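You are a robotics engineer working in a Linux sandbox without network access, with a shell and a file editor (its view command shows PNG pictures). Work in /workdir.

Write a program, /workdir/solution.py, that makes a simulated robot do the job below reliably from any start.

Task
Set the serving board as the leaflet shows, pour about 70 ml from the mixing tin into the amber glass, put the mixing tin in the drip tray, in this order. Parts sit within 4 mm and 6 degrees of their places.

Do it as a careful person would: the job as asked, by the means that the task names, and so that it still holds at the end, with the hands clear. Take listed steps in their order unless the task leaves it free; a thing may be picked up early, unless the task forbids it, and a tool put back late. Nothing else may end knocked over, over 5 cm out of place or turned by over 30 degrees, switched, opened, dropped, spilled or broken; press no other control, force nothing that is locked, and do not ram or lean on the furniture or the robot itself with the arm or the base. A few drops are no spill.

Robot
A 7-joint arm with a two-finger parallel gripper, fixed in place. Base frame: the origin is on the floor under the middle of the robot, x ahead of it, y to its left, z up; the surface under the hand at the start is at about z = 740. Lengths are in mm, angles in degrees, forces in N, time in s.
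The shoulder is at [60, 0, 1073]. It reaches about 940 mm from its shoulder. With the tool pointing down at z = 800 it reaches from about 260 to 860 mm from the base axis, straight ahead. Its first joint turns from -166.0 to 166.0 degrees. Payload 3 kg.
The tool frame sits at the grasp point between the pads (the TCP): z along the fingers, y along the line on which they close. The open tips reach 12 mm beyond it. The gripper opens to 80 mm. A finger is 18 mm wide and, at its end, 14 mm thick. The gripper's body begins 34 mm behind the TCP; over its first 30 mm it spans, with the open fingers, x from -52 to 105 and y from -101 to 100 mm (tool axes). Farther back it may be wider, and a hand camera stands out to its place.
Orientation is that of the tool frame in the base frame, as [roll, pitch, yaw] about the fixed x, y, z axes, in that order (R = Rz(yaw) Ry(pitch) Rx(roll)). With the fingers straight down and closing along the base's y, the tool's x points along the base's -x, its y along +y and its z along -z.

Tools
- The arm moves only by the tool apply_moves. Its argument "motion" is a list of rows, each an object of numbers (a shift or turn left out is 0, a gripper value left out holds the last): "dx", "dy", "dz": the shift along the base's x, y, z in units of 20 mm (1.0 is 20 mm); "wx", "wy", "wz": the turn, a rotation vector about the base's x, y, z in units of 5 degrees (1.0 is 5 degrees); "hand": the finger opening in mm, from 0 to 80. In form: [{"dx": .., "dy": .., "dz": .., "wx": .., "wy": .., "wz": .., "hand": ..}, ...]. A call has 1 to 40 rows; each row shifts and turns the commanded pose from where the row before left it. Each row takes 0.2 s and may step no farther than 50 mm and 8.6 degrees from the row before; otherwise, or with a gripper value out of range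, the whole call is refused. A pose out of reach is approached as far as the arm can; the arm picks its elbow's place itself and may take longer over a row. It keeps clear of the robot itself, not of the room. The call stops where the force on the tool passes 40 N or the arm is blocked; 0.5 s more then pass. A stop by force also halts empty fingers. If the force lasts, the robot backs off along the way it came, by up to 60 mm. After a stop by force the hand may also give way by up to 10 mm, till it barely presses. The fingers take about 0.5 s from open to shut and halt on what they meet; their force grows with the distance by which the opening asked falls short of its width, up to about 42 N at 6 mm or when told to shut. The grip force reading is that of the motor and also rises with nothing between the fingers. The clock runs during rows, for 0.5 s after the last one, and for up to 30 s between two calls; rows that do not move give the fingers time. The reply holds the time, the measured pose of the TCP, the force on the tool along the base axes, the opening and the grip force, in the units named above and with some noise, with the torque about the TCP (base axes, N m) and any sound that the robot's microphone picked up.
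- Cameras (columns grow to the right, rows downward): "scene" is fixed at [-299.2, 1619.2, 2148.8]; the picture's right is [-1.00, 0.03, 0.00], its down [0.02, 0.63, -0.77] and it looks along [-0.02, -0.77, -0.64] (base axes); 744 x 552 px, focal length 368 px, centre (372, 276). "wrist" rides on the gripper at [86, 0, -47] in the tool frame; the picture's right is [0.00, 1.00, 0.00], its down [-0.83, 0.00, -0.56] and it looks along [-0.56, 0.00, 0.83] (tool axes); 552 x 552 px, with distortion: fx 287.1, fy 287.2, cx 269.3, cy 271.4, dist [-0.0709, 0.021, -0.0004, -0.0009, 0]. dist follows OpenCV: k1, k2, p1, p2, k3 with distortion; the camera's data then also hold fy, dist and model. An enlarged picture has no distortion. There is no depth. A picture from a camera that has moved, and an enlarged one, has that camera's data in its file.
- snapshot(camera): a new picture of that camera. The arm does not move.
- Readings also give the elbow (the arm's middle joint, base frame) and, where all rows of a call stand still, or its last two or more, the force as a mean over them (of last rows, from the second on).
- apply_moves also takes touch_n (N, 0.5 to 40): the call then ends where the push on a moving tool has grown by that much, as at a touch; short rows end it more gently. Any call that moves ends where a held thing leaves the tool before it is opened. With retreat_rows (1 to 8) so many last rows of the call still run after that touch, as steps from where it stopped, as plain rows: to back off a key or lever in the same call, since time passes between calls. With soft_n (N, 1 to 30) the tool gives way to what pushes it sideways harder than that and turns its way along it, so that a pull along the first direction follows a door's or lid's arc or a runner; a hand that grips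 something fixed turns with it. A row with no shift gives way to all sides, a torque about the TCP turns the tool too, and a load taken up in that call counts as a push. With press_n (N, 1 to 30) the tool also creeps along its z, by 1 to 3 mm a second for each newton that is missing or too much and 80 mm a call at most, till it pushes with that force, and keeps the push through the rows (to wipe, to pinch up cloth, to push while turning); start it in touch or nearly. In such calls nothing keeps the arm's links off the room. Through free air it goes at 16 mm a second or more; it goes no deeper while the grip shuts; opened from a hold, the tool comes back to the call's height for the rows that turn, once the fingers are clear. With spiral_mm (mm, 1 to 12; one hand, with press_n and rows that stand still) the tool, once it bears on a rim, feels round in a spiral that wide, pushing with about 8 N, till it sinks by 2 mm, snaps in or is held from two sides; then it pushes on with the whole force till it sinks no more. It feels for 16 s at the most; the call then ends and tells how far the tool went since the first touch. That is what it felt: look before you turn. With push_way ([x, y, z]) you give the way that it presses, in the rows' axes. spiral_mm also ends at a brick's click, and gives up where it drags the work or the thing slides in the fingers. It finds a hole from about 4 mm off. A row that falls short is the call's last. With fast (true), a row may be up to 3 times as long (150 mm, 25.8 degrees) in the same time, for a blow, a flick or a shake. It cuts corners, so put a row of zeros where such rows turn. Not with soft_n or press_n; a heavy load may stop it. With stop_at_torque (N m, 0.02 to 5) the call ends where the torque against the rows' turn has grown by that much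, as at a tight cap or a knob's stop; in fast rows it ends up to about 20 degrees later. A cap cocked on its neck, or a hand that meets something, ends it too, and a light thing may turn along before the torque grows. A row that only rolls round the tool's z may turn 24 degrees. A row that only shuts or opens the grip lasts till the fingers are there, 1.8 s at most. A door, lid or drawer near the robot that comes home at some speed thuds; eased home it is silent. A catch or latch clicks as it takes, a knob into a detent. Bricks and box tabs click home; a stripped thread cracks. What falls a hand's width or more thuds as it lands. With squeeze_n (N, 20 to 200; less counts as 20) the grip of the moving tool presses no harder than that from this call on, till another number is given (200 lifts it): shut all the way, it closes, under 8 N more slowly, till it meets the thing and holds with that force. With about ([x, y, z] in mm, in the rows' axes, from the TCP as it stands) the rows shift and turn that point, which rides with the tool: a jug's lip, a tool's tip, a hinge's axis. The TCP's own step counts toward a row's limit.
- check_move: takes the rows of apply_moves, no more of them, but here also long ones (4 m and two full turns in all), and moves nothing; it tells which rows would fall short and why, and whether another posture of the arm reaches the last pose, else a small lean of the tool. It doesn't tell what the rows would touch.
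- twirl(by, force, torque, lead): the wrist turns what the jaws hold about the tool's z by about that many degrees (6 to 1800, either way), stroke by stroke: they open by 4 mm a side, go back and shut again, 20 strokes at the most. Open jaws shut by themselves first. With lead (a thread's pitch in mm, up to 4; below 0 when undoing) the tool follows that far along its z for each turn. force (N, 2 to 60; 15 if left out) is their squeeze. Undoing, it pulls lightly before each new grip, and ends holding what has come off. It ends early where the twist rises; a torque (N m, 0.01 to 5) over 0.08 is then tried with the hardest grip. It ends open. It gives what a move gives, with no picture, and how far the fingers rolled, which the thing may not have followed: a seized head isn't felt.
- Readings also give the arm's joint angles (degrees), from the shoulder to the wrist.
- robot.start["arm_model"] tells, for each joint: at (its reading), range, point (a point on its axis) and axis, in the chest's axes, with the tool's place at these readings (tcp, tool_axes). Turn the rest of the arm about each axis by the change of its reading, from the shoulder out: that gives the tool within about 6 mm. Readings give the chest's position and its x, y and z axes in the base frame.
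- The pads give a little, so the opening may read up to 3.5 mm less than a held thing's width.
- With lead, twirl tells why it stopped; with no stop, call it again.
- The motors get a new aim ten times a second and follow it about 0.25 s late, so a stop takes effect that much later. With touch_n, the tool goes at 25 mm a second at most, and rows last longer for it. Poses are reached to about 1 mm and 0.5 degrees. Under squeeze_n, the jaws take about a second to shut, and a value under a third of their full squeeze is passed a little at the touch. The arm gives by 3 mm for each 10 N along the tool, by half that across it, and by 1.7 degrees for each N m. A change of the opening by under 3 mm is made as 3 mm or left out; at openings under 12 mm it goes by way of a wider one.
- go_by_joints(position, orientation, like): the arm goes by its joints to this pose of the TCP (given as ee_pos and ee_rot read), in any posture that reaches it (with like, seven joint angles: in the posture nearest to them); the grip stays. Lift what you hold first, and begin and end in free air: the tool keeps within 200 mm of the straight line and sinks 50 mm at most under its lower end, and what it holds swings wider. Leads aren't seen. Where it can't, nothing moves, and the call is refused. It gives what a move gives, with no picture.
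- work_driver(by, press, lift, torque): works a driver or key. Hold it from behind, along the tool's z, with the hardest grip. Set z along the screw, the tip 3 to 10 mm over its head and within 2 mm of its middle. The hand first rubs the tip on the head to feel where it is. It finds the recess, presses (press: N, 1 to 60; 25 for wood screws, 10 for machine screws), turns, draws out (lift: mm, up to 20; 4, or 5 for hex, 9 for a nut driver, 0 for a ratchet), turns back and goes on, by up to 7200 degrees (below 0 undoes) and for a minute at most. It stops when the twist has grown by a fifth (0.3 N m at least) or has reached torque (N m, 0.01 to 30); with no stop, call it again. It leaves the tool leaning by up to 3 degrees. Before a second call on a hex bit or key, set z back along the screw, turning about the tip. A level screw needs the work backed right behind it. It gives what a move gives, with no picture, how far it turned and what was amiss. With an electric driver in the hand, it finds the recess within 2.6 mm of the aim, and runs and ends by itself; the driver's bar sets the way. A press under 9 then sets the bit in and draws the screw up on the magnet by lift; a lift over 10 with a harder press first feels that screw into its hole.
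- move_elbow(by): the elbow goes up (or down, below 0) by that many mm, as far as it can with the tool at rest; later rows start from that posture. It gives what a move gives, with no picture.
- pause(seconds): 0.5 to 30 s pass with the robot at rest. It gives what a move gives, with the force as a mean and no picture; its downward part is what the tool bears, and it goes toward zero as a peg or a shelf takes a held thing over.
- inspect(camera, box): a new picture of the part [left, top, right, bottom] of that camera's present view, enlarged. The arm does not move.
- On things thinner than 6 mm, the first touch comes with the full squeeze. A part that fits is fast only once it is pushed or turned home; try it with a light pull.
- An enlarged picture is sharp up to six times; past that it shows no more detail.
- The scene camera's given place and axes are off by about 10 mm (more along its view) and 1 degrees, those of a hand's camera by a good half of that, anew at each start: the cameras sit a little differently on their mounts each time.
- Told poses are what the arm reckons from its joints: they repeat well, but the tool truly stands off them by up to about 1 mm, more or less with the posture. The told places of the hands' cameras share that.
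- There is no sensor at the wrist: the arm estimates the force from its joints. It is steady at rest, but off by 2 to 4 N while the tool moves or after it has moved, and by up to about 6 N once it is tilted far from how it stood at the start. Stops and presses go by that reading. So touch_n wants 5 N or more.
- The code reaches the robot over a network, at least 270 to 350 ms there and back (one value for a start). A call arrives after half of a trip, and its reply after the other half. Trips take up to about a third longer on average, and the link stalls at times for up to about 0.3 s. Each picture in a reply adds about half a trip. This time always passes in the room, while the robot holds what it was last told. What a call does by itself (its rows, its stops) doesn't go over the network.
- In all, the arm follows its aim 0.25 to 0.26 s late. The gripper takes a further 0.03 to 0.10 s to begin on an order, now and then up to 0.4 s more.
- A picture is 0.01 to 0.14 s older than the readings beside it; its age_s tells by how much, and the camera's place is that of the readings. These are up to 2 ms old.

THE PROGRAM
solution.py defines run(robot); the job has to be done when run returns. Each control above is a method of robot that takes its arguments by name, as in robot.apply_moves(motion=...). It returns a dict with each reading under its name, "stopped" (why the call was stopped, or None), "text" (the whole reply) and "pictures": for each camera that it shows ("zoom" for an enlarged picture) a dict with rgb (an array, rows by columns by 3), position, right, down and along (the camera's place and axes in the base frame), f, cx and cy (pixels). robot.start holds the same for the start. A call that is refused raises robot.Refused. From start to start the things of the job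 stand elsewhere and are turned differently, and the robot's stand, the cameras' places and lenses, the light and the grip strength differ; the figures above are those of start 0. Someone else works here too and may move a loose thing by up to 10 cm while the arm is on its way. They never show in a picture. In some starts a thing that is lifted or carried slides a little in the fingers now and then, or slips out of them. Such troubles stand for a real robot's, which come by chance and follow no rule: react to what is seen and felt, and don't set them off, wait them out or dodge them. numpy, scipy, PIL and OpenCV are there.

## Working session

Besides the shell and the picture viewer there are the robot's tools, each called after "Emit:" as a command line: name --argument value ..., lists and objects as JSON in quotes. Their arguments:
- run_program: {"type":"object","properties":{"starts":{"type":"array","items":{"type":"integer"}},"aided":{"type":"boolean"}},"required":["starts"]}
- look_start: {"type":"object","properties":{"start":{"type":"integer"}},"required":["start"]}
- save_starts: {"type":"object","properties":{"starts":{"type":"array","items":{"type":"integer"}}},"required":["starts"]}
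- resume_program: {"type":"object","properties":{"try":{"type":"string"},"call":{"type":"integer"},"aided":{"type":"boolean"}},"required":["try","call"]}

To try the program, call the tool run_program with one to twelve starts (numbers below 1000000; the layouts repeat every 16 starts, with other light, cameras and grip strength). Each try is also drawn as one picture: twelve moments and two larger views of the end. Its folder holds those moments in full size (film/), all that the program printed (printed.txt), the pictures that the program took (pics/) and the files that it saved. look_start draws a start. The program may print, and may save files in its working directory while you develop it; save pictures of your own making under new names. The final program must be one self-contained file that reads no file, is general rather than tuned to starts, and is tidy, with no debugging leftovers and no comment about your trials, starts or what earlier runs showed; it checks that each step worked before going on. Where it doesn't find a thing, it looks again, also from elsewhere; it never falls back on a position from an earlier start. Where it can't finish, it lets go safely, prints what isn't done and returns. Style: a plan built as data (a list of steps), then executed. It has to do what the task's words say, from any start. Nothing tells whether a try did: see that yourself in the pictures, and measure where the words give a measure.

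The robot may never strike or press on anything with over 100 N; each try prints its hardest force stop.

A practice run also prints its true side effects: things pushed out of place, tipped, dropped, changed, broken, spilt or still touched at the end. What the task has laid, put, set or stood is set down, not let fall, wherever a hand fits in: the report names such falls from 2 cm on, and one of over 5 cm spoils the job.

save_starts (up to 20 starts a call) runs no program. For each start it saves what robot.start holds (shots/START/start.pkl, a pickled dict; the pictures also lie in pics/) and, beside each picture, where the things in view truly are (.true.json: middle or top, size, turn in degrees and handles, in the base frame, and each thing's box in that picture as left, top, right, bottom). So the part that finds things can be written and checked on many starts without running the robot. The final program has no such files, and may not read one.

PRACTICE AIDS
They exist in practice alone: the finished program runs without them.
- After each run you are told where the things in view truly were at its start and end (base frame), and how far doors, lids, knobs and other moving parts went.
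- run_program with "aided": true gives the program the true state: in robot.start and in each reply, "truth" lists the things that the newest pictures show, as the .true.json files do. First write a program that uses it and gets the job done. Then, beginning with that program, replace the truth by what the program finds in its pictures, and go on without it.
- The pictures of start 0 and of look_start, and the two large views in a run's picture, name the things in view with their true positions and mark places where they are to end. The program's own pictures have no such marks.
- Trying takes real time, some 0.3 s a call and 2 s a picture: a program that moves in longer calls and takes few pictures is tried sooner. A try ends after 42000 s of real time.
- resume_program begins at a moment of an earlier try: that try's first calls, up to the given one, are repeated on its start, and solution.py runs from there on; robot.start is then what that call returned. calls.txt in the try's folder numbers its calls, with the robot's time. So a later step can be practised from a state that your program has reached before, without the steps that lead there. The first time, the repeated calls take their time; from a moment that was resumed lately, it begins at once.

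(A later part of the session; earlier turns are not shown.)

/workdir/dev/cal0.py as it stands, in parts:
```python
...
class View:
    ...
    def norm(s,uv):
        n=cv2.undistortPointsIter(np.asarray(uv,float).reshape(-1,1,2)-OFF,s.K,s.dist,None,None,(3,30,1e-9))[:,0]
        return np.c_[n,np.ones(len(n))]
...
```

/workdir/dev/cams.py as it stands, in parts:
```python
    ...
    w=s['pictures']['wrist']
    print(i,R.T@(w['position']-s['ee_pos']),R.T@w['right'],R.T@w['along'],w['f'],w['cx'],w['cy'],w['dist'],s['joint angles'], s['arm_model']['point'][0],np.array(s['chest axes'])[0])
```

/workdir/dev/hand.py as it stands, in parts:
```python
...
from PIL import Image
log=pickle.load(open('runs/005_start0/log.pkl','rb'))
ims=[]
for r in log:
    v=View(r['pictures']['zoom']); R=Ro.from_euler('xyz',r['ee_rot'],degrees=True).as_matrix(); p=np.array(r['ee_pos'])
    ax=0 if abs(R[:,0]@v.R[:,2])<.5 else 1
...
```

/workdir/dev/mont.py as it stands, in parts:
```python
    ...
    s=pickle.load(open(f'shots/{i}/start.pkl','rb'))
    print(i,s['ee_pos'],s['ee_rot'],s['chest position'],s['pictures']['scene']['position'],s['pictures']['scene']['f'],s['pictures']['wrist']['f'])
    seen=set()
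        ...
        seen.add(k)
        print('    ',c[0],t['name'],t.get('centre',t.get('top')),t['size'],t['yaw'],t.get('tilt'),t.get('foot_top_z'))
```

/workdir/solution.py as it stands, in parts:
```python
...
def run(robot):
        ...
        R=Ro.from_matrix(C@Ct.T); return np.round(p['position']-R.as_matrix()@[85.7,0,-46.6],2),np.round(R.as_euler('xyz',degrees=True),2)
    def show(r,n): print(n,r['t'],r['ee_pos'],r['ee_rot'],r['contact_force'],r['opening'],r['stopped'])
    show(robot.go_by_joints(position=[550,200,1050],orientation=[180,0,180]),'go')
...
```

View /workdir/dev/v1.png

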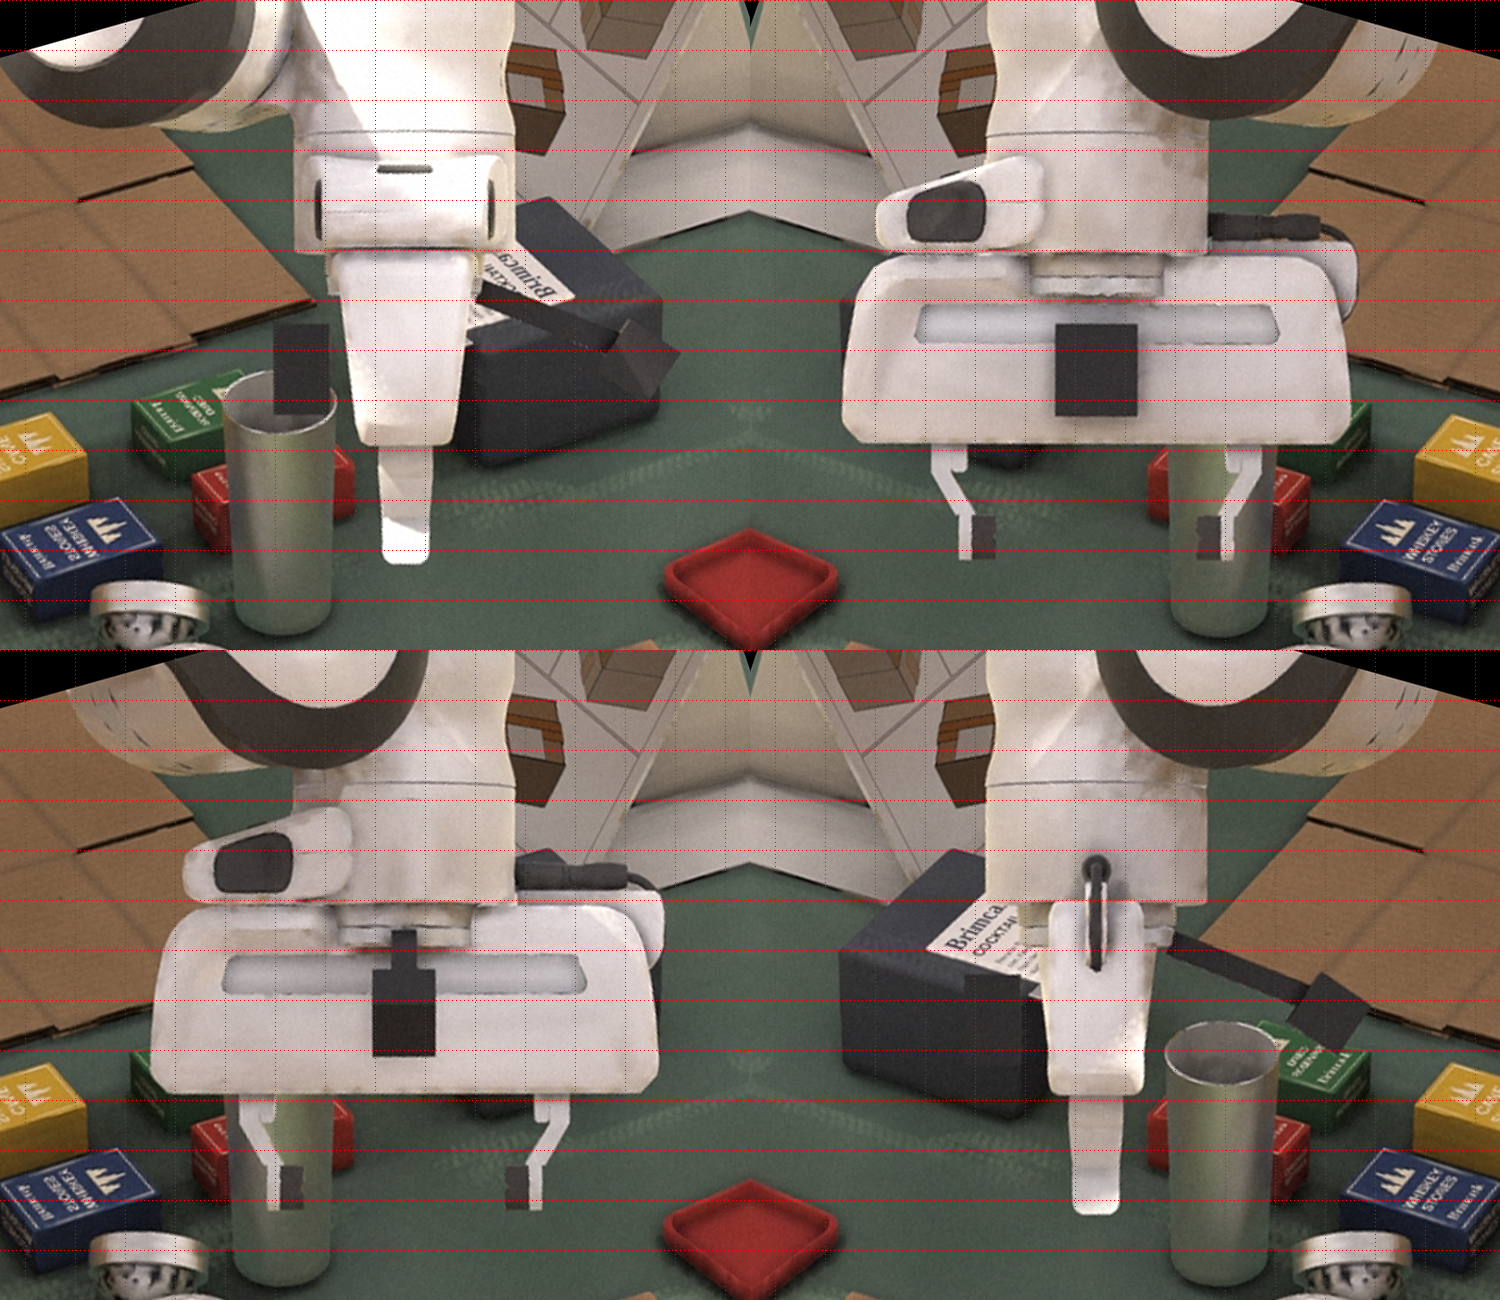

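```bash
cd /workdir
mkdir -p src; cat > src/10_base.py <<'E'
"""Sets the serving board, pours a measure from the mixing tin and puts the tin in the drip tray.

Lengths are in mm, angles in degrees and volumes in ml, all in the robot's base frame.
"""
import itertools
from dataclasses import dataclass, replace

import cv2
import numpy as np
from scipy.ndimage import gaussian_filter1d
from scipy.optimize import brentq, least_squares
from scipy.spatial.transform import Rotation

# ---------------------------------------------------------------------------------------------
# The parts
# ---------------------------------------------------------------------------------------------

TABLE = 740.0
BOARD_SIZE, BOARD_HEIGHT, RECESS_DEPTH = (260.0, 105.0), 24.0, 14.0
RECESSES = {"end recess": ((-80.0, 10.0), 29.8),
            "middle recess": ((20.0, 10.0), 29.8),
            "small recess": ((93.0, 10.0), 22.9)}
LABEL_AT, LABEL_SIZE = (20.0, -37.5), (40.0, 14.0)
ICE_TRAY_SIZE, DRIP_TRAY_SIZE, TRAY_FLOOR, TRAY_HEIGHT = (185.0, 125.0), (106.0, 106.0), 4.0, 12.0
ICE = 29.0
GLASS_BORE, GLASS_FLOOR = 26.5, 10.0
TIN_BORE, TIN_FLOOR_BORE, TIN_FLOOR = 26.9, 22.9, 2.0
STRAINER_BAND, STRAINER_TOPPLE = 15.0, 51.0
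# Round things: radius of the rim and its height over the foot.
ROUND = {"soda glass": (29.0, 140.0), "amber glass": (29.0, 140.0), "mixing tin": (28.0, 125.0),
         "lime": (26.0, 23.0), "strainer": (29.0, 45.0)}

UP = np.array([0.0, 0.0, 1.0])


class Trouble(Exception):
    """A step cannot be carried on as planned."""


def level(azimuth):
    """Level unit vectors toward the given azimuths."""
    a = np.radians(azimuth)
    return np.stack([np.cos(a), np.sin(a), np.zeros_like(a)], -1)


def azimuth_of(vector):
    vector = np.asarray(vector)
    return np.degrees(np.arctan2(vector[..., 1], vector[..., 0]))


def wrap(angle, period=360.0):
    return (angle + period / 2) % period - period / 2


def apart(a, b):
    """Level distance between two points."""
    return float(np.hypot(a[0] - b[0], a[1] - b[1]))


def at_height(point, z):
    return np.array([point[0], point[1], z], float)


@dataclass
class Thing:
    """Where a thing is: the middle of its top face or rim, its turn and its axis."""
    top: np.ndarray
    yaw: float = 0.0
    axis: np.ndarray = None

    def __post_init__(self):
        self.top = np.asarray(self.top, float)
        self.axis = UP if self.axis is None else np.asarray(self.axis, float)

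    @property
    def tilt(self):
        return float(np.degrees(np.arccos(np.clip(self.axis[2], -1, 1))))

    def point(self, offsets):
        """Points of the top face, from their offsets along and across the thing."""
        return self.top + np.asarray(offsets, float) @ level(np.array([self.yaw, self.yaw + 90]))


E
cat > src/20_arm.py <<'E'
# ---------------------------------------------------------------------------------------------
# The arm
# ---------------------------------------------------------------------------------------------

OPEN = 80.0
TIP = 12.0
CAMERA_AT = np.array([85.7, 0.0, -46.6])
CAMERA_LEAN = 34.2


def tool_axes(heading, lean):
    """Tool frames that close level, with the camera toward `heading` and raised by `lean`."""
    heading, lean = np.broadcast_arrays(np.asarray(heading, float), np.radians(lean))
    ahead, cos, sin = level(heading), np.cos(lean)[..., None], np.sin(lean)[..., None]
    return np.stack([ahead * cos + UP * sin, level(heading - 90), ahead * sin - UP * cos], -1)


@dataclass
class Pose:
    point: np.ndarray
    heading: float
    lean: float

    @property
    def axes(self):
        return tool_axes(self.heading, self.lean)

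    def shifted(self, by):
        return replace(self, point=self.point + by)

    def raised_to(self, z):
        return replace(self, point=at_height(self.point, z))


class Linkage:
    """The arm's joints, to tell beforehand how easily poses are reached."""

    def __init__(self, start):
        model = start["arm_model"]
        chest, turn = np.array(start["chest position"]), np.array(start["chest axes"])
        self.zero, self.range = np.array(model["at"]), np.array(model["range"])
        self.points = chest + np.array(model["point"]) @ turn
        self.axes = np.array(model["axis"]) @ turn
        self.axes /= np.linalg.norm(self.axes, axis=1, keepdims=True)
        self.tcp = chest + np.array(model["tcp"]) @ turn
        self.tool = (np.array(model["tool_axes"]) @ turn).T
        self.shoulder = self.points[0]

    def bearing(self, point):
        return azimuth_of(point - self.shoulder)

    def unwound(self, point, heading):
        """The heading as a number on the stretch that the last joint can turn through."""
        middle = self.bearing(point) + 180 - self.range[6].mean()
        return middle + wrap(heading - middle)

    def forward(self, angles):
        turn, shift = np.tile(np.eye(3), (len(angles), 1, 1)), np.zeros((len(angles), 3))
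        points, axes = [], []
        for point, axis, change in zip(self.points, self.axes, np.radians(angles - self.zero).T):
            points.append(turn @ point + shift)
            axes.append(turn @ axis)
            turn = turn @ Rotation.from_rotvec(change[:, None] * axis).as_matrix()
            shift = points[-1] - turn @ point
        return turn @ self.tcp + shift, turn @ self.tool, np.stack(points, 1), np.stack(axes, 1)

    def solve(self, points, headings, leans):
        """For each pose: the degrees left before a stop or a stretch, and the joints' places."""
        goal, bearing = tool_axes(headings, leans), self.bearing(points)
        angles = np.tile([0.0, 15.0, 0.0, 105.0, 0.0, 60.0, 0.0], (len(points), 1))
        angles[:, 0], angles[:, 6] = bearing, bearing + 180 - self.unwound(points, headings)
        for _ in range(24):
            tcp, tool, joints, axes = self.forward(angles)
            twist = Rotation.from_matrix(goal @ tool.transpose(0, 2, 1)).as_rotvec()
            error = np.hstack([points - tcp, 300 * twist])
            jacobian = np.concatenate([np.cross(axes, tcp[:, None] - joints), 300 * axes], 2)
            jacobian[:, 2] *= 0.3
            normal = jacobian.transpose(0, 2, 1) @ jacobian + 400 * np.eye(6)
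            step = np.degrees(jacobian @ np.linalg.solve(normal, error[..., None]))[..., 0]
            step[:, 2] *= 0.3
            angles += step / np.maximum(1, abs(step).max(1, keepdims=True) / 20)
        room = np.minimum(angles - self.range[:, 0], self.range[:, 1] - angles).min(1)
        room = np.minimum(room, np.minimum(angles[:, 3] - 36, angles[:, 5]))
        return np.where(np.linalg.norm(error, axis=1) < 3, room, -90), joints


class Arm:
    """Moves the tool along straight, eased lines and keeps the latest readings."""

    def __init__(self, robot):
        self.robot, self.linkage, self.reading = robot, Linkage(robot.start), robot.start
        self.aim = self.measured()

    def measured(self):
        turn = Rotation.from_euler("xyz", self.reading["ee_rot"], degrees=True)
        return np.array(self.reading["ee_pos"], float), turn.as_matrix()

    def as_pose(self, point, axes):
        heading = float(self.linkage.unwound(point, azimuth_of(axes[:, 1]) + 90))
        return Pose(point, heading, float(np.degrees(np.arctan2(axes[2, 0], -axes[2, 2]))))

    @property
    def pose(self):
        return self.as_pose(*self.aim)

    @property
    def point(self):
        return self.measured()[0]

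    @property
    def opening(self):
        return self.reading["opening"]

    def line(self, start, goal, speed, spin):
        turn = self.linkage.unwound(goal.point, goal.heading)
        turn -= self.linkage.unwound(start.point, start.heading)
        way, tip = goal.point - start.point, goal.lean - start.lean
        seconds = max(np.linalg.norm(way) / speed, np.hypot(turn, tip) / spin)
        count = max(1, int(np.ceil(seconds * 5 * np.pi / 2)))
        shares = (1 - np.cos(np.pi * np.arange(1, count + 1) / count)) / 2
        return [Pose(start.point + s * way, start.heading + s * turn, start.lean + s * tip)
                for s in shares]

    def follow(self, poses, **options):
        """Runs through the poses, one row each. Returns why it stopped early, or None."""
        for first in range(0, len(poses), 40):
            rows, (point, axes) = [], self.aim
            for pose in poses[first:first + 40]:
                turn = Rotation.from_matrix(pose.axes @ axes.T).as_rotvec(degrees=True)
                values = np.r_[(pose.point - point) / 20, turn / 5].tolist()
                rows.append(dict(zip(("dx", "dy", "dz", "wx", "wy", "wz"), values)))
                point, axes = pose.point, pose.axes
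            self.reading = self.robot.apply_moves(motion=rows, **options)
            self.aim = point, axes
            if self.reading["stopped"] or np.linalg.norm(self.point - point) > 5:
                self.aim = self.measured()
                return self.reading["stopped"] or "the arm fell short"
        return None

    def move(self, *goals, speed=230.0, spin=40.0):
        """Moves through free air, by way of each of the goals."""
        path, start = [], self.pose
        for goal in goals:
            path += self.line(start, goal, speed, spin)
            start = goal
        stopped = self.follow(path)
        if stopped:
            raise Trouble(f"a move ended early ({stopped})")

    def travel(self, goal, height, **pace):
        """Goes up to at least `height`, across, and straight down to the goal."""
        here = self.pose
        height = max(height, min(here.point[2], goal.point[2]))
        self.move(here.raised_to(max(height, here.point[2])),
                  goal.raised_to(max(height, goal.point[2])), goal, **pace)

    def settle(self, goal):
        """Takes out what the arm lags behind its aim."""
        self.move(goal)
        for _ in range(2):
            miss = goal.point - self.point
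            if np.hypot(*miss[:2]) < 0.35:
                break
            self.follow([self.pose.shifted(miss)])

    def feel_down(self, z, step=4.0, force=6.0):
        """Sinks to the height z. Returns whether it touched something on the way."""
        here = self.pose
        count = max(1, int(np.ceil((here.point[2] - z) / step)))
        heights = np.linspace(here.point[2], z, count + 1)[1:]
        return self.follow([here.raised_to(h) for h in heights], touch_n=force) is not None

    def press_down(self, force, spiral, seconds=1.0):
        rows = [{"dz": 0.0}] * int(seconds * 5)
        self.reading = self.robot.apply_moves(motion=rows, press_n=force, spiral_mm=spiral,
                                              push_way=[0.0, 0.0, -1.0])
        self.aim = self.measured()

    def grip(self, opening, **options):
        self.reading = self.robot.apply_moves(motion=[{"hand": float(opening)}], **options)

    def wait(self, seconds):
        self.reading = self.robot.pause(seconds=seconds)


E
cat > src/30_room.py <<'E'
# ---------------------------------------------------------------------------------------------
# Room for the hand
# ---------------------------------------------------------------------------------------------

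def box_skin(xs, ys, zs, pitch=14.0):
    """Points over the surface of a box."""
    ticks = [np.linspace(a, b, int(np.ceil((b - a) / pitch)) + 1) for a, b in (xs, ys, zs)]
    grid = np.stack(np.meshgrid(*ticks), -1).reshape(-1, 3)
    return grid[((grid == grid.min(0)) | (grid == grid.max(0))).any(1)]


HAND_SKIN = np.vstack([box_skin((-22, 22), (-103, 103), (-60, -34)),
                       box_skin((-27, 27), (-104, 104), (-111, -70), 28.0),
                       box_skin((-53, -30), (-17, 17), (-84, -47)),
                       box_skin((79, 108), (-14, 14), (-85, -52)),
                       box_skin((30, 79), (-6, 6), (-98, -72), 26.0),
                       box_skin((-38, 38), (-90, -44), (-150, -113), 26.0)])


def finger_skin(opening):
    half = opening / 2
    one = np.vstack([box_skin((-9, 9), (half, half + 15), (-6, TIP), 9.0),
                     box_skin((-11, 11), (half + 10, half + 27), (-34, -18))])
    return np.vstack([one, one * [1, -1, 1]])


class HeightMap:
    """How high the table is built over, on a level grid."""
    CELL, HALF = 2.0, 620.0

    def __init__(self, middle):
        self.corner, self.size = np.array(middle[:2]) - self.HALF, int(2 * self.HALF / self.CELL)
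        self.heights = np.zeros((self.size, self.size), np.float32)

    def cells(self, points):
        cells = np.rint((np.asarray(points)[..., :2] - self.corner) / self.CELL)
        return np.clip(cells, 0, self.size - 1).astype(np.int32)

    def points(self, z):
        x, y = np.meshgrid(*(start + self.CELL * np.arange(self.size) for start in self.corner))
        return np.stack([x, y, np.full_like(x, z)], -1)

    def covered(self, outline):
        mask = np.zeros(self.heights.shape, np.uint8)
        return cv2.fillConvexPoly(mask, cv2.convexHull(self.cells(outline)), 1) > 0

    def build(self, mask, z):
        self.heights[mask] = np.maximum(self.heights[mask], z)

    def clearance(self, points):
        """The distance from each point to the nearest thing on the table."""
        cells = self.cells(points)
        index, nearest = cells[..., 1] * self.size + cells[..., 0], np.float32(200.0 ** 2)
        z = points[..., 2].astype(np.float32)
        for top in np.unique(self.heights)[1:]:
            free = (self.heights < top).astype(np.uint8)
            beside = cv2.distanceTransform(free, cv2.DIST_L2, 5).ravel() * self.CELL
            nearest = np.minimum(nearest, beside[index] ** 2 + np.maximum(z - top, 0) ** 2)
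        return np.sqrt(nearest)


def rate_poses(linkage, room, points, headings, leans, opening, lift_to, load=None):
    """Rates poses that are come to from above, by free room and by ease of reach.

    The rating is below zero where a pose is unfit. `load` holds points of a thing in the hand.
    """
    shape = np.broadcast_shapes(np.shape(points)[:-1], np.shape(headings), np.shape(leans))
    points = np.broadcast_to(points, shape + (3,)).reshape(-1, 3)
    headings, leans = (np.broadcast_to(a, shape).ravel() for a in (headings, leans))
    ease, joints = linkage.solve(points, headings, leans)
    lifted = np.c_[points[:, :2], np.maximum(points[:, 2], lift_to)]
    ease = np.minimum(ease, linkage.solve(lifted, headings, leans)[0])
    axes = tool_axes(headings, leans).transpose(0, 2, 1)
    body = HAND_SKIN if load is None else np.vstack([HAND_SKIN, load])
    skin = points[:, None] + np.vstack([body, finger_skin(opening)]) @ axes
    wrist = points[:, None] + np.outer([-140, -180, -220, -260], UP) @ axes
    shares = np.linspace(0, 1, 7)[:, None]
    forearm = joints[:, 4, None] + shares * (joints[:, 3] - joints[:, 4])[:, None]
    radii = np.r_[np.zeros(skin.shape[1]), np.full(4, 50.0), np.full(7, 80.0)]
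    free = (room.clearance(np.concatenate([skin, wrist, forearm], 1)) - radii).min(1)
    free = np.minimum(free, skin[:, :len(body), 2].min(1) - TABLE - TRAY_HEIGHT)
    rating = np.minimum(free - 2, 1.5 * (ease - 2))
    return (np.minimum(rating, 14) + 0.15 * np.clip(rating - 14, 0, 40)).reshape(shape)


E
cat > dev/mech.py <<'E'
# mechanics test with the truth
import pickle,time
NAMES={'serving board':'board','garnish lime':'lime','cone strainer':'strainer'}
def run(robot):
    arm=Arm(robot); K=arm.linkage; log=[]; T={}; ice=[]
    def upd(r):
        I=[t for t in r['truth'] if t['name']=='ice block']
        for t in r['truth']:
            if 'centre' in t and t['name']!='ice block': T[NAMES.get(t['name'],t['name'])]=t
            elif 'top' in t: T['drips']=t
        if I: ice[:]=I
    upd(robot.start)
    def snap(tag,P=None,size=130):
        if P is None: r=robot.snapshot(camera='wrist')
        else:
            p,R=arm.measured(); C=R@np.array([[0,1,0],[-.8268,0,-.5625],[-.5625,0,.8268]]).T; d=(P-p-R@CAMERA_AT)@C
            w=min(270,287*size/2/d[2]); u=np.clip(269+287*d[:2]/d[2],w,552-w)
            r=robot.inspect(camera='wrist',box=[int(u[0]-w),int(u[1]-w),int(u[0]+w),int(u[1]+w)])
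        log.append({**arm.reading,**r,'tag':tag}); upd(r)
    def say(tag,name=None):
        r=arm.reading; upd(r); t=T.get(name)
        print(f"{r['t']:.0f} {tag}",r['ee_pos'],r['contact_force'],r['opening'],r['gripper_force'],r['stopped'],(t['centre'],t['yaw'],t['tilt']) if t else '',[l for l in r['text'].split('\n') if l.split(':')[0] not in ('t','ee_pos','ee_rot','contact_force','ft_torque','opening','gripper_force','joint angles','elbow','chest position','chest axes',"joints allow a turn about the tool's z of",'mean force')])
    def top(n): t=T[n]; return np.array(t['centre'])+[0,0,t['size'][2]/2]
    def room(*skip):
        H=HeightMap(T['board']['centre'])
        for n,t in T.items():
            if n in skip or 'centre' not in t: continue
            th=Thing(t['centre'],t['yaw']); a,b=t['size'][0]/2,t['size'][1]/2
            o=th.top+a*level(np.arange(0,360,20.)) if a==b or n=='strainer' else th.point([[a,b],[-a,b],[-a,-b],[a,-b]])
            if n=='leaflet': o=th.point([[a,b],[-a,b],[-a,-30],[a,-30]])
            H.build(H.covered(o),t['foot_top_z'][1])
        return H
    def board(): return Thing(top('board'),T['board']['yaw'])
    def plan(name,a,b,leans,h1=None,h2=None,opening=80,skip=(),lift=1050,dl=0):
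        h1=np.arange(0,360,15.) if h1 is None else h1; h2=np.arange(0,360,15.) if h2 is None else h2; leans=np.array(leans,float)[:,None]
        t=time.time()
        r1=rate_poses(K,room(name),a,h1,leans,opening,lift); r2=rate_poses(K,room(name,*skip),b,h2,leans+dl,opening,lift)
        r1=r1-.002*abs(wrap(h1-K.bearing(a)-180)); r2=r2-.002*abs(wrap(h2-K.bearing(b)-180))
        i=np.argmax(np.minimum(r1.max(1),r2.max(1))-.08*abs(leans[:,0]))
        print('plan',name,leans[i],r1[i].max(),r2[i].max(),h1[r1[i].argmax()],h2[r2[i].argmax()],round(time.time()-t,1))
        return Pose(a,h1[r1[i].argmax()],leans[i,0]),Pose(b,h2[r2[i].argmax()],(leans+dl)[i,0])
    def pick(name,a,opening,hover,lift):
        arm.grip(opening,squeeze_n=200); arm.travel(a.shifted(UP*(hover+90)),1020); snap(name+' far',a.point); say('far',name)
        arm.move(a.shifted(UP*hover)); snap(name+' near',a.point); say('near',name)
        arm.feel_down(a.point[2]); say('down',name); arm.grip(0); say('grip',name); snap(name+' grip')
        arm.move(a.raised_to(lift),speed=150); snap(name+' lifted'); say('lifted',name)
    try:
        B=np.array(T['board']['centre']) if 'board' in T else None
        az=K.bearing(B); r=min(600,apart(B,K.shoulder)); C=at_height(K.shoulder+r*level(az),1220)
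        for da,dr,dt,lean in [(180,-60,0,15),(90,0,-150,10),(270,0,150,10),(0,60,0,34),(130,-40,100,-5),(230,-40,-100,34)]:
            p=C+dr*level(az)+dt*level(az+90)-tool_axes(az+da,lean)@CAMERA_AT
            print('survey',K.solve(p[None],np.array([az+da]),np.array([lean]))[0]); arm.move(Pose(p,az+da,lean)); snap('survey')
        for name,rec in (('soda glass','end recess'),('amber glass','middle recess')):
            b=board().point(RECESSES[rec][0])+UP*(140-14-12)
            a,b=plan(name,top(name)-UP*12,b,range(-30,41,10),skip=['board'])
            pick(name,a,80,34,1050)
            arm.travel(b.shifted(UP*80),1050); snap(name+' over'); arm.settle(b.shifted(UP*18)); snap(name+' hover',b.point-UP*120); say('hover',name); print(b.point)
            arm.feel_down(b.point[2]-4,2); say('touch',name)
            if arm.point[2]>b.point[2]+5: arm.press_down(8,4); say('spiral',name)
            arm.grip(80); say('released',name); arm.move(arm.pose.shifted(UP*110)); snap(name+' placed',b.point); say('placed',name); say('board','board')
        todo=[t for t in [r for r in log if sum(t['name']=='ice block' for t in r['truth'])==6][-1]['truth'] if t['name']=='ice block']
        for k,t in enumerate(todo):
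            g='amber glass' if k<3 else 'soda glass'
            a,b=plan('ice',np.array(t['centre'])+UP*(14.5+3),top(g)+UP*17,range(-30,41,10),t['yaw']+np.arange(0,360,90.),board().yaw+np.arange(0,360,90.),44,[g],1020)
            pick('ice',a,44,20,1020)
            arm.travel(b.shifted(UP*80),1020); snap('ice over',top(g)); arm.settle(b.shifted(UP*24)); arm.feel_down(b.point[2]); say('in'); arm.grip(44); say('released')
            arm.move(replace(b,lean=34.,point=top(g)+UP*150-tool_axes(b.heading,34.)@CAMERA_AT)); snap('ice placed',top(g),80)
            print(board().yaw,T[g]['centre'],[(t['centre'],t['yaw'],t['tilt']) for t in ice if apart(t['centre'],top(g))<60])
        a,b=plan('lime',top('lime')+UP*4,board().point(RECESSES['small recess'][0])+UP*16,range(-30,41,10),skip=['board'],opening=70,lift=1020)
        pick('lime',a,70,20,1020)
        arm.travel(b.shifted(UP*80),1020); snap('lime over',b.point); arm.settle(b.shifted(UP*12)); arm.feel_down(b.point[2]-4,2); say('touch','lime'); print(b.point); arm.grip(70); arm.move(arm.pose.shifted(UP*100)); snap('lime placed',b.point); say('placed','lime')
        if T['strainer']['tilt']<10:
            a,b=plan('strainer',top('strainer')-UP*3,top('amber glass')+UP*12,range(-30,41,10),skip=['amber glass'],lift=1020)
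            pick('strainer',a,80,25,1020)
            arm.travel(b.shifted(UP*100),1020); snap('strainer over',b.point); arm.settle(b.shifted(UP*20)); arm.feel_down(b.point[2]-8,2); say('touch','strainer'); print(b.point); arm.grip(80); arm.move(arm.pose.shifted(UP*100)); snap('strainer placed',b.point); say('placed','strainer')
        L=40.
        a,b=plan('mixing tin',top('mixing tin')-UP*10,np.array(T['drips']['top'])+UP*115,[L],skip=['drip tray'])
        arm.travel(replace(a,lean=34.,point=top('mixing tin')+UP*190-tool_axes(a.heading,34.)@CAMERA_AT),1020); snap('tin above',top('mixing tin'),80)
        pick('mixing tin',a,80,34,1070); snap('tin level',arm.point,80)
        G=top('amber glass')+UP*15
        def pp(h,th,extra=0):
            lip=G-8*level(h)+UP*(8+21*np.tan(np.radians(92-max(th,40)))+extra)
            return Pose(lip-tool_axes(h,L-th)@(tool_axes(0,L).T@[28,0,10]),h,L-th)
        hs=np.arange(0,360,15.); load=(np.vstack([r*level(np.arange(0,360,30.))+UP*z for r,z in((24,-115),(26,-60))]))@tool_axes(0,L)
        rt=np.min([rate_poses(K,room('mixing tin','amber glass','strainer'),np.array([pp(h,th).point for h in hs]),hs,L-th,56,1050,load) for th in (45,65,88)],0)
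        h=hs[rt.argmax()]; print('pour',rt.round(0),h)
        arm.move(replace(pp(h,45).raised_to(1070),lean=L),speed=120,spin=30); arm.move(pp(h,45).raised_to(1070),pp(h,45),speed=100,spin=20); snap('pour 45'); say('45','mixing tin')
        last=45
        for th in (60,66,70,73,76,79):
            arm.follow([pp(h,x) for x in np.arange(last+1,th+.1,1.)]); snap(f'pour {th}'); arm.wait(3); say(str(th),'mixing tin'); snap(f'pour {th} late',arm.point,110); last=th
        arm.follow([pp(h,x) for x in np.arange(last-2,44,-2.)]); snap('back 45',arm.point,110)
        arm.move(pp(h,45).raised_to(1070),replace(pp(h,45).raised_to(1070),lean=L),speed=100,spin=20); snap('tin level',arm.point,80)
        arm.travel(b.shifted(UP*20),1070,speed=150); arm.feel_down(b.point[2]-5,2); say('touch','mixing tin'); arm.grip(80); arm.move(arm.pose.raised_to(1020)); snap('tin placed',b.point); say('placed','mixing tin')
        for da in (180,130,230):
            hd=K.bearing(G)+da; arm.travel(Pose(G+UP*90+260*level(hd)-tool_axes(hd,-25.)@CAMERA_AT,hd,-25.),1020); snap('glass side',G-UP*80,200)
        print(log[-1]['truth'])
    finally: pickle.dump(log,open('log.pkl','wb'))
E
cat src/10_base.py src/20_arm.py src/30_room.py dev/mech.py > solution.py
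```

```text
(no output)
```

Emit:
run_program --starts '[1]' --aided true

```text
start 1: the program crashed; ended at 388 s after 214 calls; force stops 0; side effects: serve lime broken; picture: runs/006_start1/film.png
truly, at the start (base frame, mm): serving board middle [294.0, 494.0, 752.0], turned -44.0 degrees; amber glass middle [437.0, 513.0, 810.0], turned 166.0 degrees; soda glass middle [277.0, 720.0, 810.0], turned -124.0 degrees; ice block middle [21.0, 585.0, 758.0], turned -47.0 degrees; ice block middle [62.0, 541.0, 758.0], turned -47.0 degrees; ice block middle [65.0, 626.0, 758.0], turned -47.0 degrees; ice block middle [106.0, 582.0, 758.0], turned -47.0 degrees; ice block middle [109.0, 667.0, 758.0], turned -47.0 degrees; ice block middle [150.0, 623.0, 758.0], turned -47.0 degrees; cone strainer middle [409.0, 332.0, 762.0], turned 112.0 degrees; garnish lime middle [239.0, 346.0, 752.0], turned -57.0 degrees; mixing tin middle [161.0, 459.0, 803.0], turned -100.0 degrees; serve drips top [538.0, 378.0, 744.0], turned -46.0 degrees
truly, at the end (base frame, mm): serving board middle [294.0, 494.0, 752.0], turned -44.0 degrees; amber glass middle [314.0, 487.0, 822.0], turned 75.0 degrees; soda glass middle [244.0, 556.0, 822.0], turned -5.0 degrees; ice block middle [245.0, 556.0, 778.0], turned -44.0 degrees; ice block middle [242.0, 559.0, 807.0], turned 47.0 degrees; ice block middle [243.0, 556.0, 836.0], turned -44.0 degrees; cone strainer middle [314.0, 487.0, 884.0], turned -129.0 degrees; garnish lime middle [370.0, 437.0, 764.0], turned -12.0 degrees; mixing tin middle [160.0, 463.0, 803.0], turned -100.0 degrees; serve drips top [538.0, 378.0, 744.0], turned -46.0 degrees; ice tray middle [86.0, 604.0, 744.0], turned -47.0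 degrees; strainer rest middle [346.0, 276.0, 760.0], turned -45.0 degrees; drip tray middle [538.0, 378.0, 746.0], turned -46.0 degrees; leaflet middle [501.0, 728.0, 873.0], turned -42.0 degrees
367.84518514 436.59016955 780.        ]
331 placed [368.0, 436.4, 879.8] [-0.4, 0.2, 0.3] 69.9 0.0 None ([370.0, 437.0, 764.0], -12.0, 0) []
plan strainer [0.] 14.79723420684267 19.884919313410908 180.0 300.0 0.2
342 far [409.2, 331.6, 896.9] [-0.9, 0.8, -0.3] 79.8 0.1 None ([409.0, 332.0, 762.0], 112.0, 0) []
344 near [409.7, 331.6, 806.7] [0.6, 0.3, -0.1] 79.8 0.0 None ([409.0, 332.0, 762.0], 112.0, 0) []
347 down [409.6, 331.7, 781.5] [-0.6, 0.4, 0.6] 79.8 0.0 None ([409.0, 332.0, 762.0], 112.0, 0) []
349 grip [409.0, 331.2, 781.3] [0.6, 1.1, 0.1] 58.1 39.9 None ([409.0, 332.0, 763.0], 112.0, 0) []
353 lifted [409.7, 331.5, 1019.8] [-0.9, -0.8, -2.8] 58.1 40.1 None ([410.0, 332.0, 1002.0], 112.0, 0) []
367 touch [314.1, 487.3, 903.4] [-1.9, -1.2, 0.5] 58.1 39.7 stopped in row 12: the force on the tool changed by as much as was asked; the commanded pose now lies on the row's line, as far along as the tool got ([314.0, 488.0, 885.0], -129.0, 0) ["stopped in row 12: the force on the tool changed by as much as was asked; the commanded pose now lies on the row's line, as far along as the tool got"]
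[314. 487. 904.]
370 placed [314.0, 487.0, 1003.3] [-0.6, -1.1, -0.1] 80.2 0.1 None ([314.0, 487.0, 884.0], -129.0, 0) []
plan mixing tin [40.] 18.948687518473058 19.836670454383796 0.0 300.0 0.1
378 far [161.3, 458.8, 979.8] [0.4, -1.7, 0.4] 80.2 0.1 None ([161.0, 459.0, 803.0], -100.0, 0) []
380 near [160.6, 459.3, 890.0] [-1.3, -1.6, -0.1] 80.2 0.1 None ([161.0, 459.0, 803.0], -100.0, 0) []
384 down [160.6, 459.4, 855.5] [-0.4, -2.3, 0.0] 80.2 0.1 None ([161.0, 459.0, 803.0], -100.0, 0) []
386 grip [160.6, 459.1, 855.5] [-0.4, -2.5, 0.0] 54.7 39.9 None ([161.0, 459.0, 803.0], -100.0, 0) []
Traceback (most recent call last):
  File "solution.py", line 432, in run
    pick('mixing tin',a,80,34,1070); snap('tin level',arm.point,80)
    ~~~~^^^^^^^^^^^^^^^^^^^^^^^^^^^
  File "solution.py", line 399, in pick
    arm.move(a.raised_to(lift),speed=150); snap(name+' lifted'); say('lifted',name)
    ~~~~~~~~^^^^^^^^^^^^^^^^^^^^^^^^^^^^^
  File "solution.py", line 231, in move
    raise Trouble(f"a move ended early ({stopped})")
<run_path>.Trouble: a move ended early (stopped in row 6: the held thing left the tool; the commanded pose is now the measured one)
```

```bash
cd /workdir; sed -e "s/; the commanded pose now lies on the row's line, as far along as the tool got//g" -e 's/the force on the tool changed by as much as was asked/TOUCH/g' runs/006_start1/printed.txt | grep -v -e ' far ' -e ' near ' -e ' down ' | cut -c1-260 | head -82
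```

```text
survey [56.05250931]
survey [56.0993944]
survey [58.70642395]
survey [22.44626639]
survey [63.41859365]
survey [60.06151032]
plan soda glass [-10.] 19.996465748254394 19.753548565728053 255.0 15.0 0.2
52 grip [276.7, 719.6, 867.8] [-0.2, 0.9, -1.7] 57.8 39.8 None ([277.0, 720.0, 810.0], -124.0, 0) []
56 lifted [276.4, 720.0, 1049.6] [-0.7, -1.5, -3.3] 57.8 40.3 None ([276.0, 720.0, 992.0], -124.0, 0) []
67 hover [243.6, 556.6, 895.9] [-1.1, -0.6, -2.0] 57.8 40.3 None ([244.0, 556.0, 838.0], -5.0, 1) []
[243.39939968 556.76606764 878.        ]
71 touch [243.5, 556.6, 880.1] [-0.7, 0.4, 0.7] 57.8 39.7 stopped in row 12: TOUCH ([244.0, 557.0, 822.0], -5.0, 1) ["stopped in row 12: TOUCH"]
72 released [243.5, 556.6, 880.1] [-0.8, 0.8, 0.4] 79.4 0.0 None ([244.0, 556.0, 822.0], -5.0, 0) []
74 placed [243.9, 556.5, 990.3] [1.5, -1.1, -0.3] 79.4 0.1 None ([244.0, 556.0, 822.0], -5.0, 0) []
74 board [243.9, 556.5, 990.3] [1.5, -1.1, -0.3] 79.4 0.1 None ([294.0, 494.0, 752.0], -44.0, 0) []
plan amber glass [10.] 19.9873800501143 19.054531487398748 240.0 150.0 0.2
90 grip [437.6, 513.2, 867.9] [-0.5, 0.5, 0.0] 57.0 40.0 None ([438.0, 512.0, 810.0], 165.0, 0) []
94 lifted [437.3, 513.3, 1049.7] [-0.4, 1.3, -2.9] 57.0 39.6 None ([437.0, 512.0, 992.0], 166.0, 1) []
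103 hover [315.2, 487.3, 896.3] [0.4, -0.6, -2.0] 57.0 40.1 None ([314.0, 488.0, 838.0], 75.0, 0) []
[315.33337971 487.30023059 878.        ]
106 touch [315.5, 486.7, 880.0] [-0.7, -1.6, 0.0] 57.0 40.3 stopped in row 12: TOUCH ([314.0, 488.0, 822.0], 75.0, 0) ["stopped in row 12: TOUCH"]
108 released [315.5, 486.8, 880.0] [-0.6, -1.2, -0.3] 80.2 0.0 None ([314.0, 487.0, 822.0], 75.0, 0) []
109 placed [315.2, 486.7, 989.9] [-0.6, 0.0, -0.4] 80.2 0.1 None ([314.0, 487.0, 822.0], 75.0, 0) []
109 board [315.2, 486.7, 989.9] [-0.6, 0.0, -0.4] 80.2 0.1 None ([294.0, 494.0, 752.0], -44.0, 0) []
plan ice [0.] 12.421648954708232 19.852919313410908 -47.0 -44.0 0.1
126 grip [20.4, 585.3, 775.4] [-0.9, 0.5, 0.6] 28.1 39.2 None  []
130 lifted [21.0, 584.8, 1019.9] [0.5, 0.1, -1.3] 28.1 39.7 None  []
140 in [313.6, 487.4, 909.9] [0.5, 0.2, 0.1] 27.7 39.9 None  []
142 released [313.5, 487.3, 909.4] [0.4, -0.3, 0.3] 43.7 0.0 None  ['heard: thud']
-44.0 [314.0, 487.0, 822.0] [([315.0, 487.0, 778.0], -44.0, 0)]
plan ice [20.] 10.059105292502457 18.715479564414906 -47.0 136.0 0.1
156 grip [62.0, 541.3, 776.3] [-0.1, -0.6, -0.2] 28.1 40.6 None  []
160 lifted [61.6, 541.3, 1020.5] [0.4, -1.2, -0.7] 28.1 39.9 None  []
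174 in [314.0, 487.1, 909.8] [-0.5, 0.0, 0.0] 28.1 39.8 None  []
175 released [313.9, 487.0, 909.8] [-0.6, -0.1, 0.2] 44.1 0.1 None  []
-44.0 [314.0, 487.0, 822.0] [([315.0, 487.0, 778.0], -44.0, 0), ([314.0, 492.0, 807.0], 135.0, 0)]
plan ice [0.] 12.413102912336752 19.852919313410908 -47.0 -44.0 0.1
195 grip [63.6, 626.8, 775.5] [0.5, -0.4, -2.0] 28.1 40.0 None  []
199 lifted [63.4, 626.7, 1020.9] [-0.1, -0.1, -1.5] 28.1 40.4 None  []
209 in [314.3, 487.6, 909.7] [0.4, -0.5, -0.8] 28.1 39.9 None  []
210 released [314.3, 487.5, 909.3] [-0.1, -0.4, -0.5] 44.1 0.0 None  []
-44.0 [314.0, 487.0, 822.0] [([315.0, 487.0, 778.0], -44.0, 0), ([314.0, 491.0, 807.0], 135.0, 0), ([316.0, 488.0, 836.0], -42.0, 0)]
plan ice [10.] 11.024425549173598 19.871390030914576 -47.0 -44.0 0.1
225 grip [105.1, 583.1, 775.7] [-0.6, 1.5, -2.0] 28.1 40.2 None  []
229 lifted [105.2, 582.4, 1020.9] [-0.4, 0.1, -1.4] 28.1 39.8 None  []
237 in [243.8, 556.0, 909.2] [-0.3, -0.4, 0.4] 28.1 40.0 None  []
238 released [243.9, 556.0, 909.4] [-0.3, -0.4, 0.7] 44.1 0.0 None  ['heard: thud']
-44.0 [244.0, 556.0, 822.0] [([245.0, 556.0, 778.0], -44.0, 0)]
plan ice [0.] 12.414387340127549 19.871390030914576 223.0 -44.0 0.1
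254 grip [108.2, 667.6, 776.3] [-0.3, -0.1, -0.3] 27.7 39.3 None  []
258 lifted [108.0, 667.6, 1020.6] [0.0, 1.1, -0.6] 27.7 40.2 None  []
270 in [244.5, 555.6, 909.7] [0.1, -0.6, -0.7] 27.7 40.1 None  []
271 released [244.5, 555.6, 909.8] [-0.8, -0.5, -0.8] 43.7 0.1 None  []
-44.0 [244.0, 556.0, 822.0] [([245.0, 556.0, 778.0], -44.0, 0), ([241.0, 559.0, 807.0], 47.0, 0)]
plan ice [30.] 9.505241012599273 19.871390030914576 -47.0 -44.0 0.1
284 grip [148.6, 623.7, 775.9] [0.1, 0.0, -0.4] 28.1 40.8 None  []
288 lifted [148.3, 624.0, 1020.9] [-1.1, -1.0, -1.4] 28.1 39.4 None  []
297 in [243.7, 555.1, 909.7] [-0.1, 0.6, -0.9] 28.1 40.6 None  []
298 released [244.5, 555.5, 909.7] [0.3, 0.1, -0.5] 44.1 0.1 None  []
-44.0 [244.0, 556.0, 822.0] [([245.0, 556.0, 778.0], -44.0, 0), ([242.0, 559.0, 807.0], 47.0, 0), ([243.0, 556.0, 836.0], -44.0, 0)]
plan lime [-20.] 12.290415879167991 7.803428096485827 285.0 330.0 0.2
313 grip [238.3, 346.7, 768.2] [-0.5, -1.0, 0.1] 42.9 33.2 None ([239.0, 346.0, 752.0], -57.0, 0) []
317 lifted [238.4, 346.4, 1021.1] [-0.9, -0.3, -0.4] 42.9 33.3 None ([239.0, 345.0, 1005.0], -57.0, 0) []
328 touch [368.4, 436.8, 779.7] [-0.5, -0.3, 0.1] 42.9 32.9 stopped in row 8: TOUCH ([370.0, 437.0, 764.0], -12.0, 0) ["stopped in row 8: TOUCH"]
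[367.84518514 436.59016955 780.        ]
331 placed [368.0, 436.4, 879.8] [-0.4, 0.2, 0.3] 69.9 0.0 None ([370.0, 437.0, 764.0], -12.0, 0) []
plan strainer [0.] 14.79723420684267 19.884919313410908 180.0 300.0 0.2
349 grip [409.0, 331.2, 781.3] [0.6, 1.1, 0.1] 58.1 39.9 None ([409.0, 332.0, 763.0], 112.0, 0) []
353 lifted [409.7, 331.5, 1019.8] [-0.9, -0.8, -2.8] 58.1 40.1 None ([410.0, 332.0, 1002.0], 112.0, 0) []
367 touch [314.1, 487.3, 903.4] [-1.9, -1.2, 0.5] 58.1 39.7 stopped in row 12: TOUCH ([314.0, 488.0, 885.0], -129.0, 0) ["stopped in row 12: TOUCH"]
[314. 487. 904.]
370 placed [314.0, 487.0, 1003.3] [-0.6, -1.1, -0.1] 80.2 0.1 None ([314.0, 487.0, 884.0], -129.0, 0) []
plan mixing tin [40.] 18.948687518473058 19.836670454383796 0.0 300.0 0.1
386 grip [160.6, 459.1, 855.5] [-0.4, -2.5, 0.0] 54.7 39.9 None ([161.0, 459.0, 803.0], -100.0, 0) []
Traceback (most recent call last):
  File "solution.py", line 432, in run
    pick('mixing tin',a,80,34,1070); snap('tin level',arm.point,80)
    ~~~~^^^^^^^^^^^^^^^^^^^^^^^^^^^
```

```bash
cd /workdir
ls -l --time-style=full-iso runs/006_start1 | cut -c30-; tail -4 runs/006_start1/calls.txt; cat > dev/show.py <<'E'
import sys,pickle,re,numpy as np,cv2
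from PIL import Image
log=pickle.load(open(sys.argv[1]+'/log.pkl','rb')); cols=int(sys.argv[3]); sc=float(sys.argv[4]) if len(sys.argv)>4 else 1
ims=[]
for i,r in enumerate(log):
    if re.search(sys.argv[2],r.get('tag','')) and r['pictures']:
        im=np.zeros((552,552,3),np.uint8); a=list(r['pictures'].values())[-1]['rgb'][::-1,::-1][:552,:552]; im[:a.shape[0],:a.shape[1]]=a
        im=cv2.resize(im,None,fx=sc,fy=sc,interpolation=cv2.INTER_AREA); cv2.putText(im,f"{i} {r['tag']}",(4,16),0,.5,(255,0,255),1); ims.append(im)
while len(ims)%cols: ims.append(0*ims[0])
Image.fromarray(np.vstack([np.hstack(ims[k:k+cols]) for k in range(0,len(ims),cols)])).save('dev/v.png')
E
python3 dev/show.py runs/006_start1 'tin|soda|lime (near|grip|placed)' 5 0.7
```

```text
4720 1970-01-01 00:00:00.000000000 +0000 calls.txt
4096 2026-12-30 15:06:11.551957073 +0000 film
1536 1970-01-01 00:00:00.000000000 +0000 film.png
2835 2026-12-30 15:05:48.727956239 +0000 log.pkl
4096 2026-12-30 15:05:38.120070350 +0000 pics
0293 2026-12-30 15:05:48.727956239 +0000 printed.txt
3400 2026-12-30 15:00:39.685564298 +0000 solution.py
211 383.7 s apply_moves
212 385.5 s apply_moves
213 385.8 s snapshot
214 388.0 s apply_moves
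```

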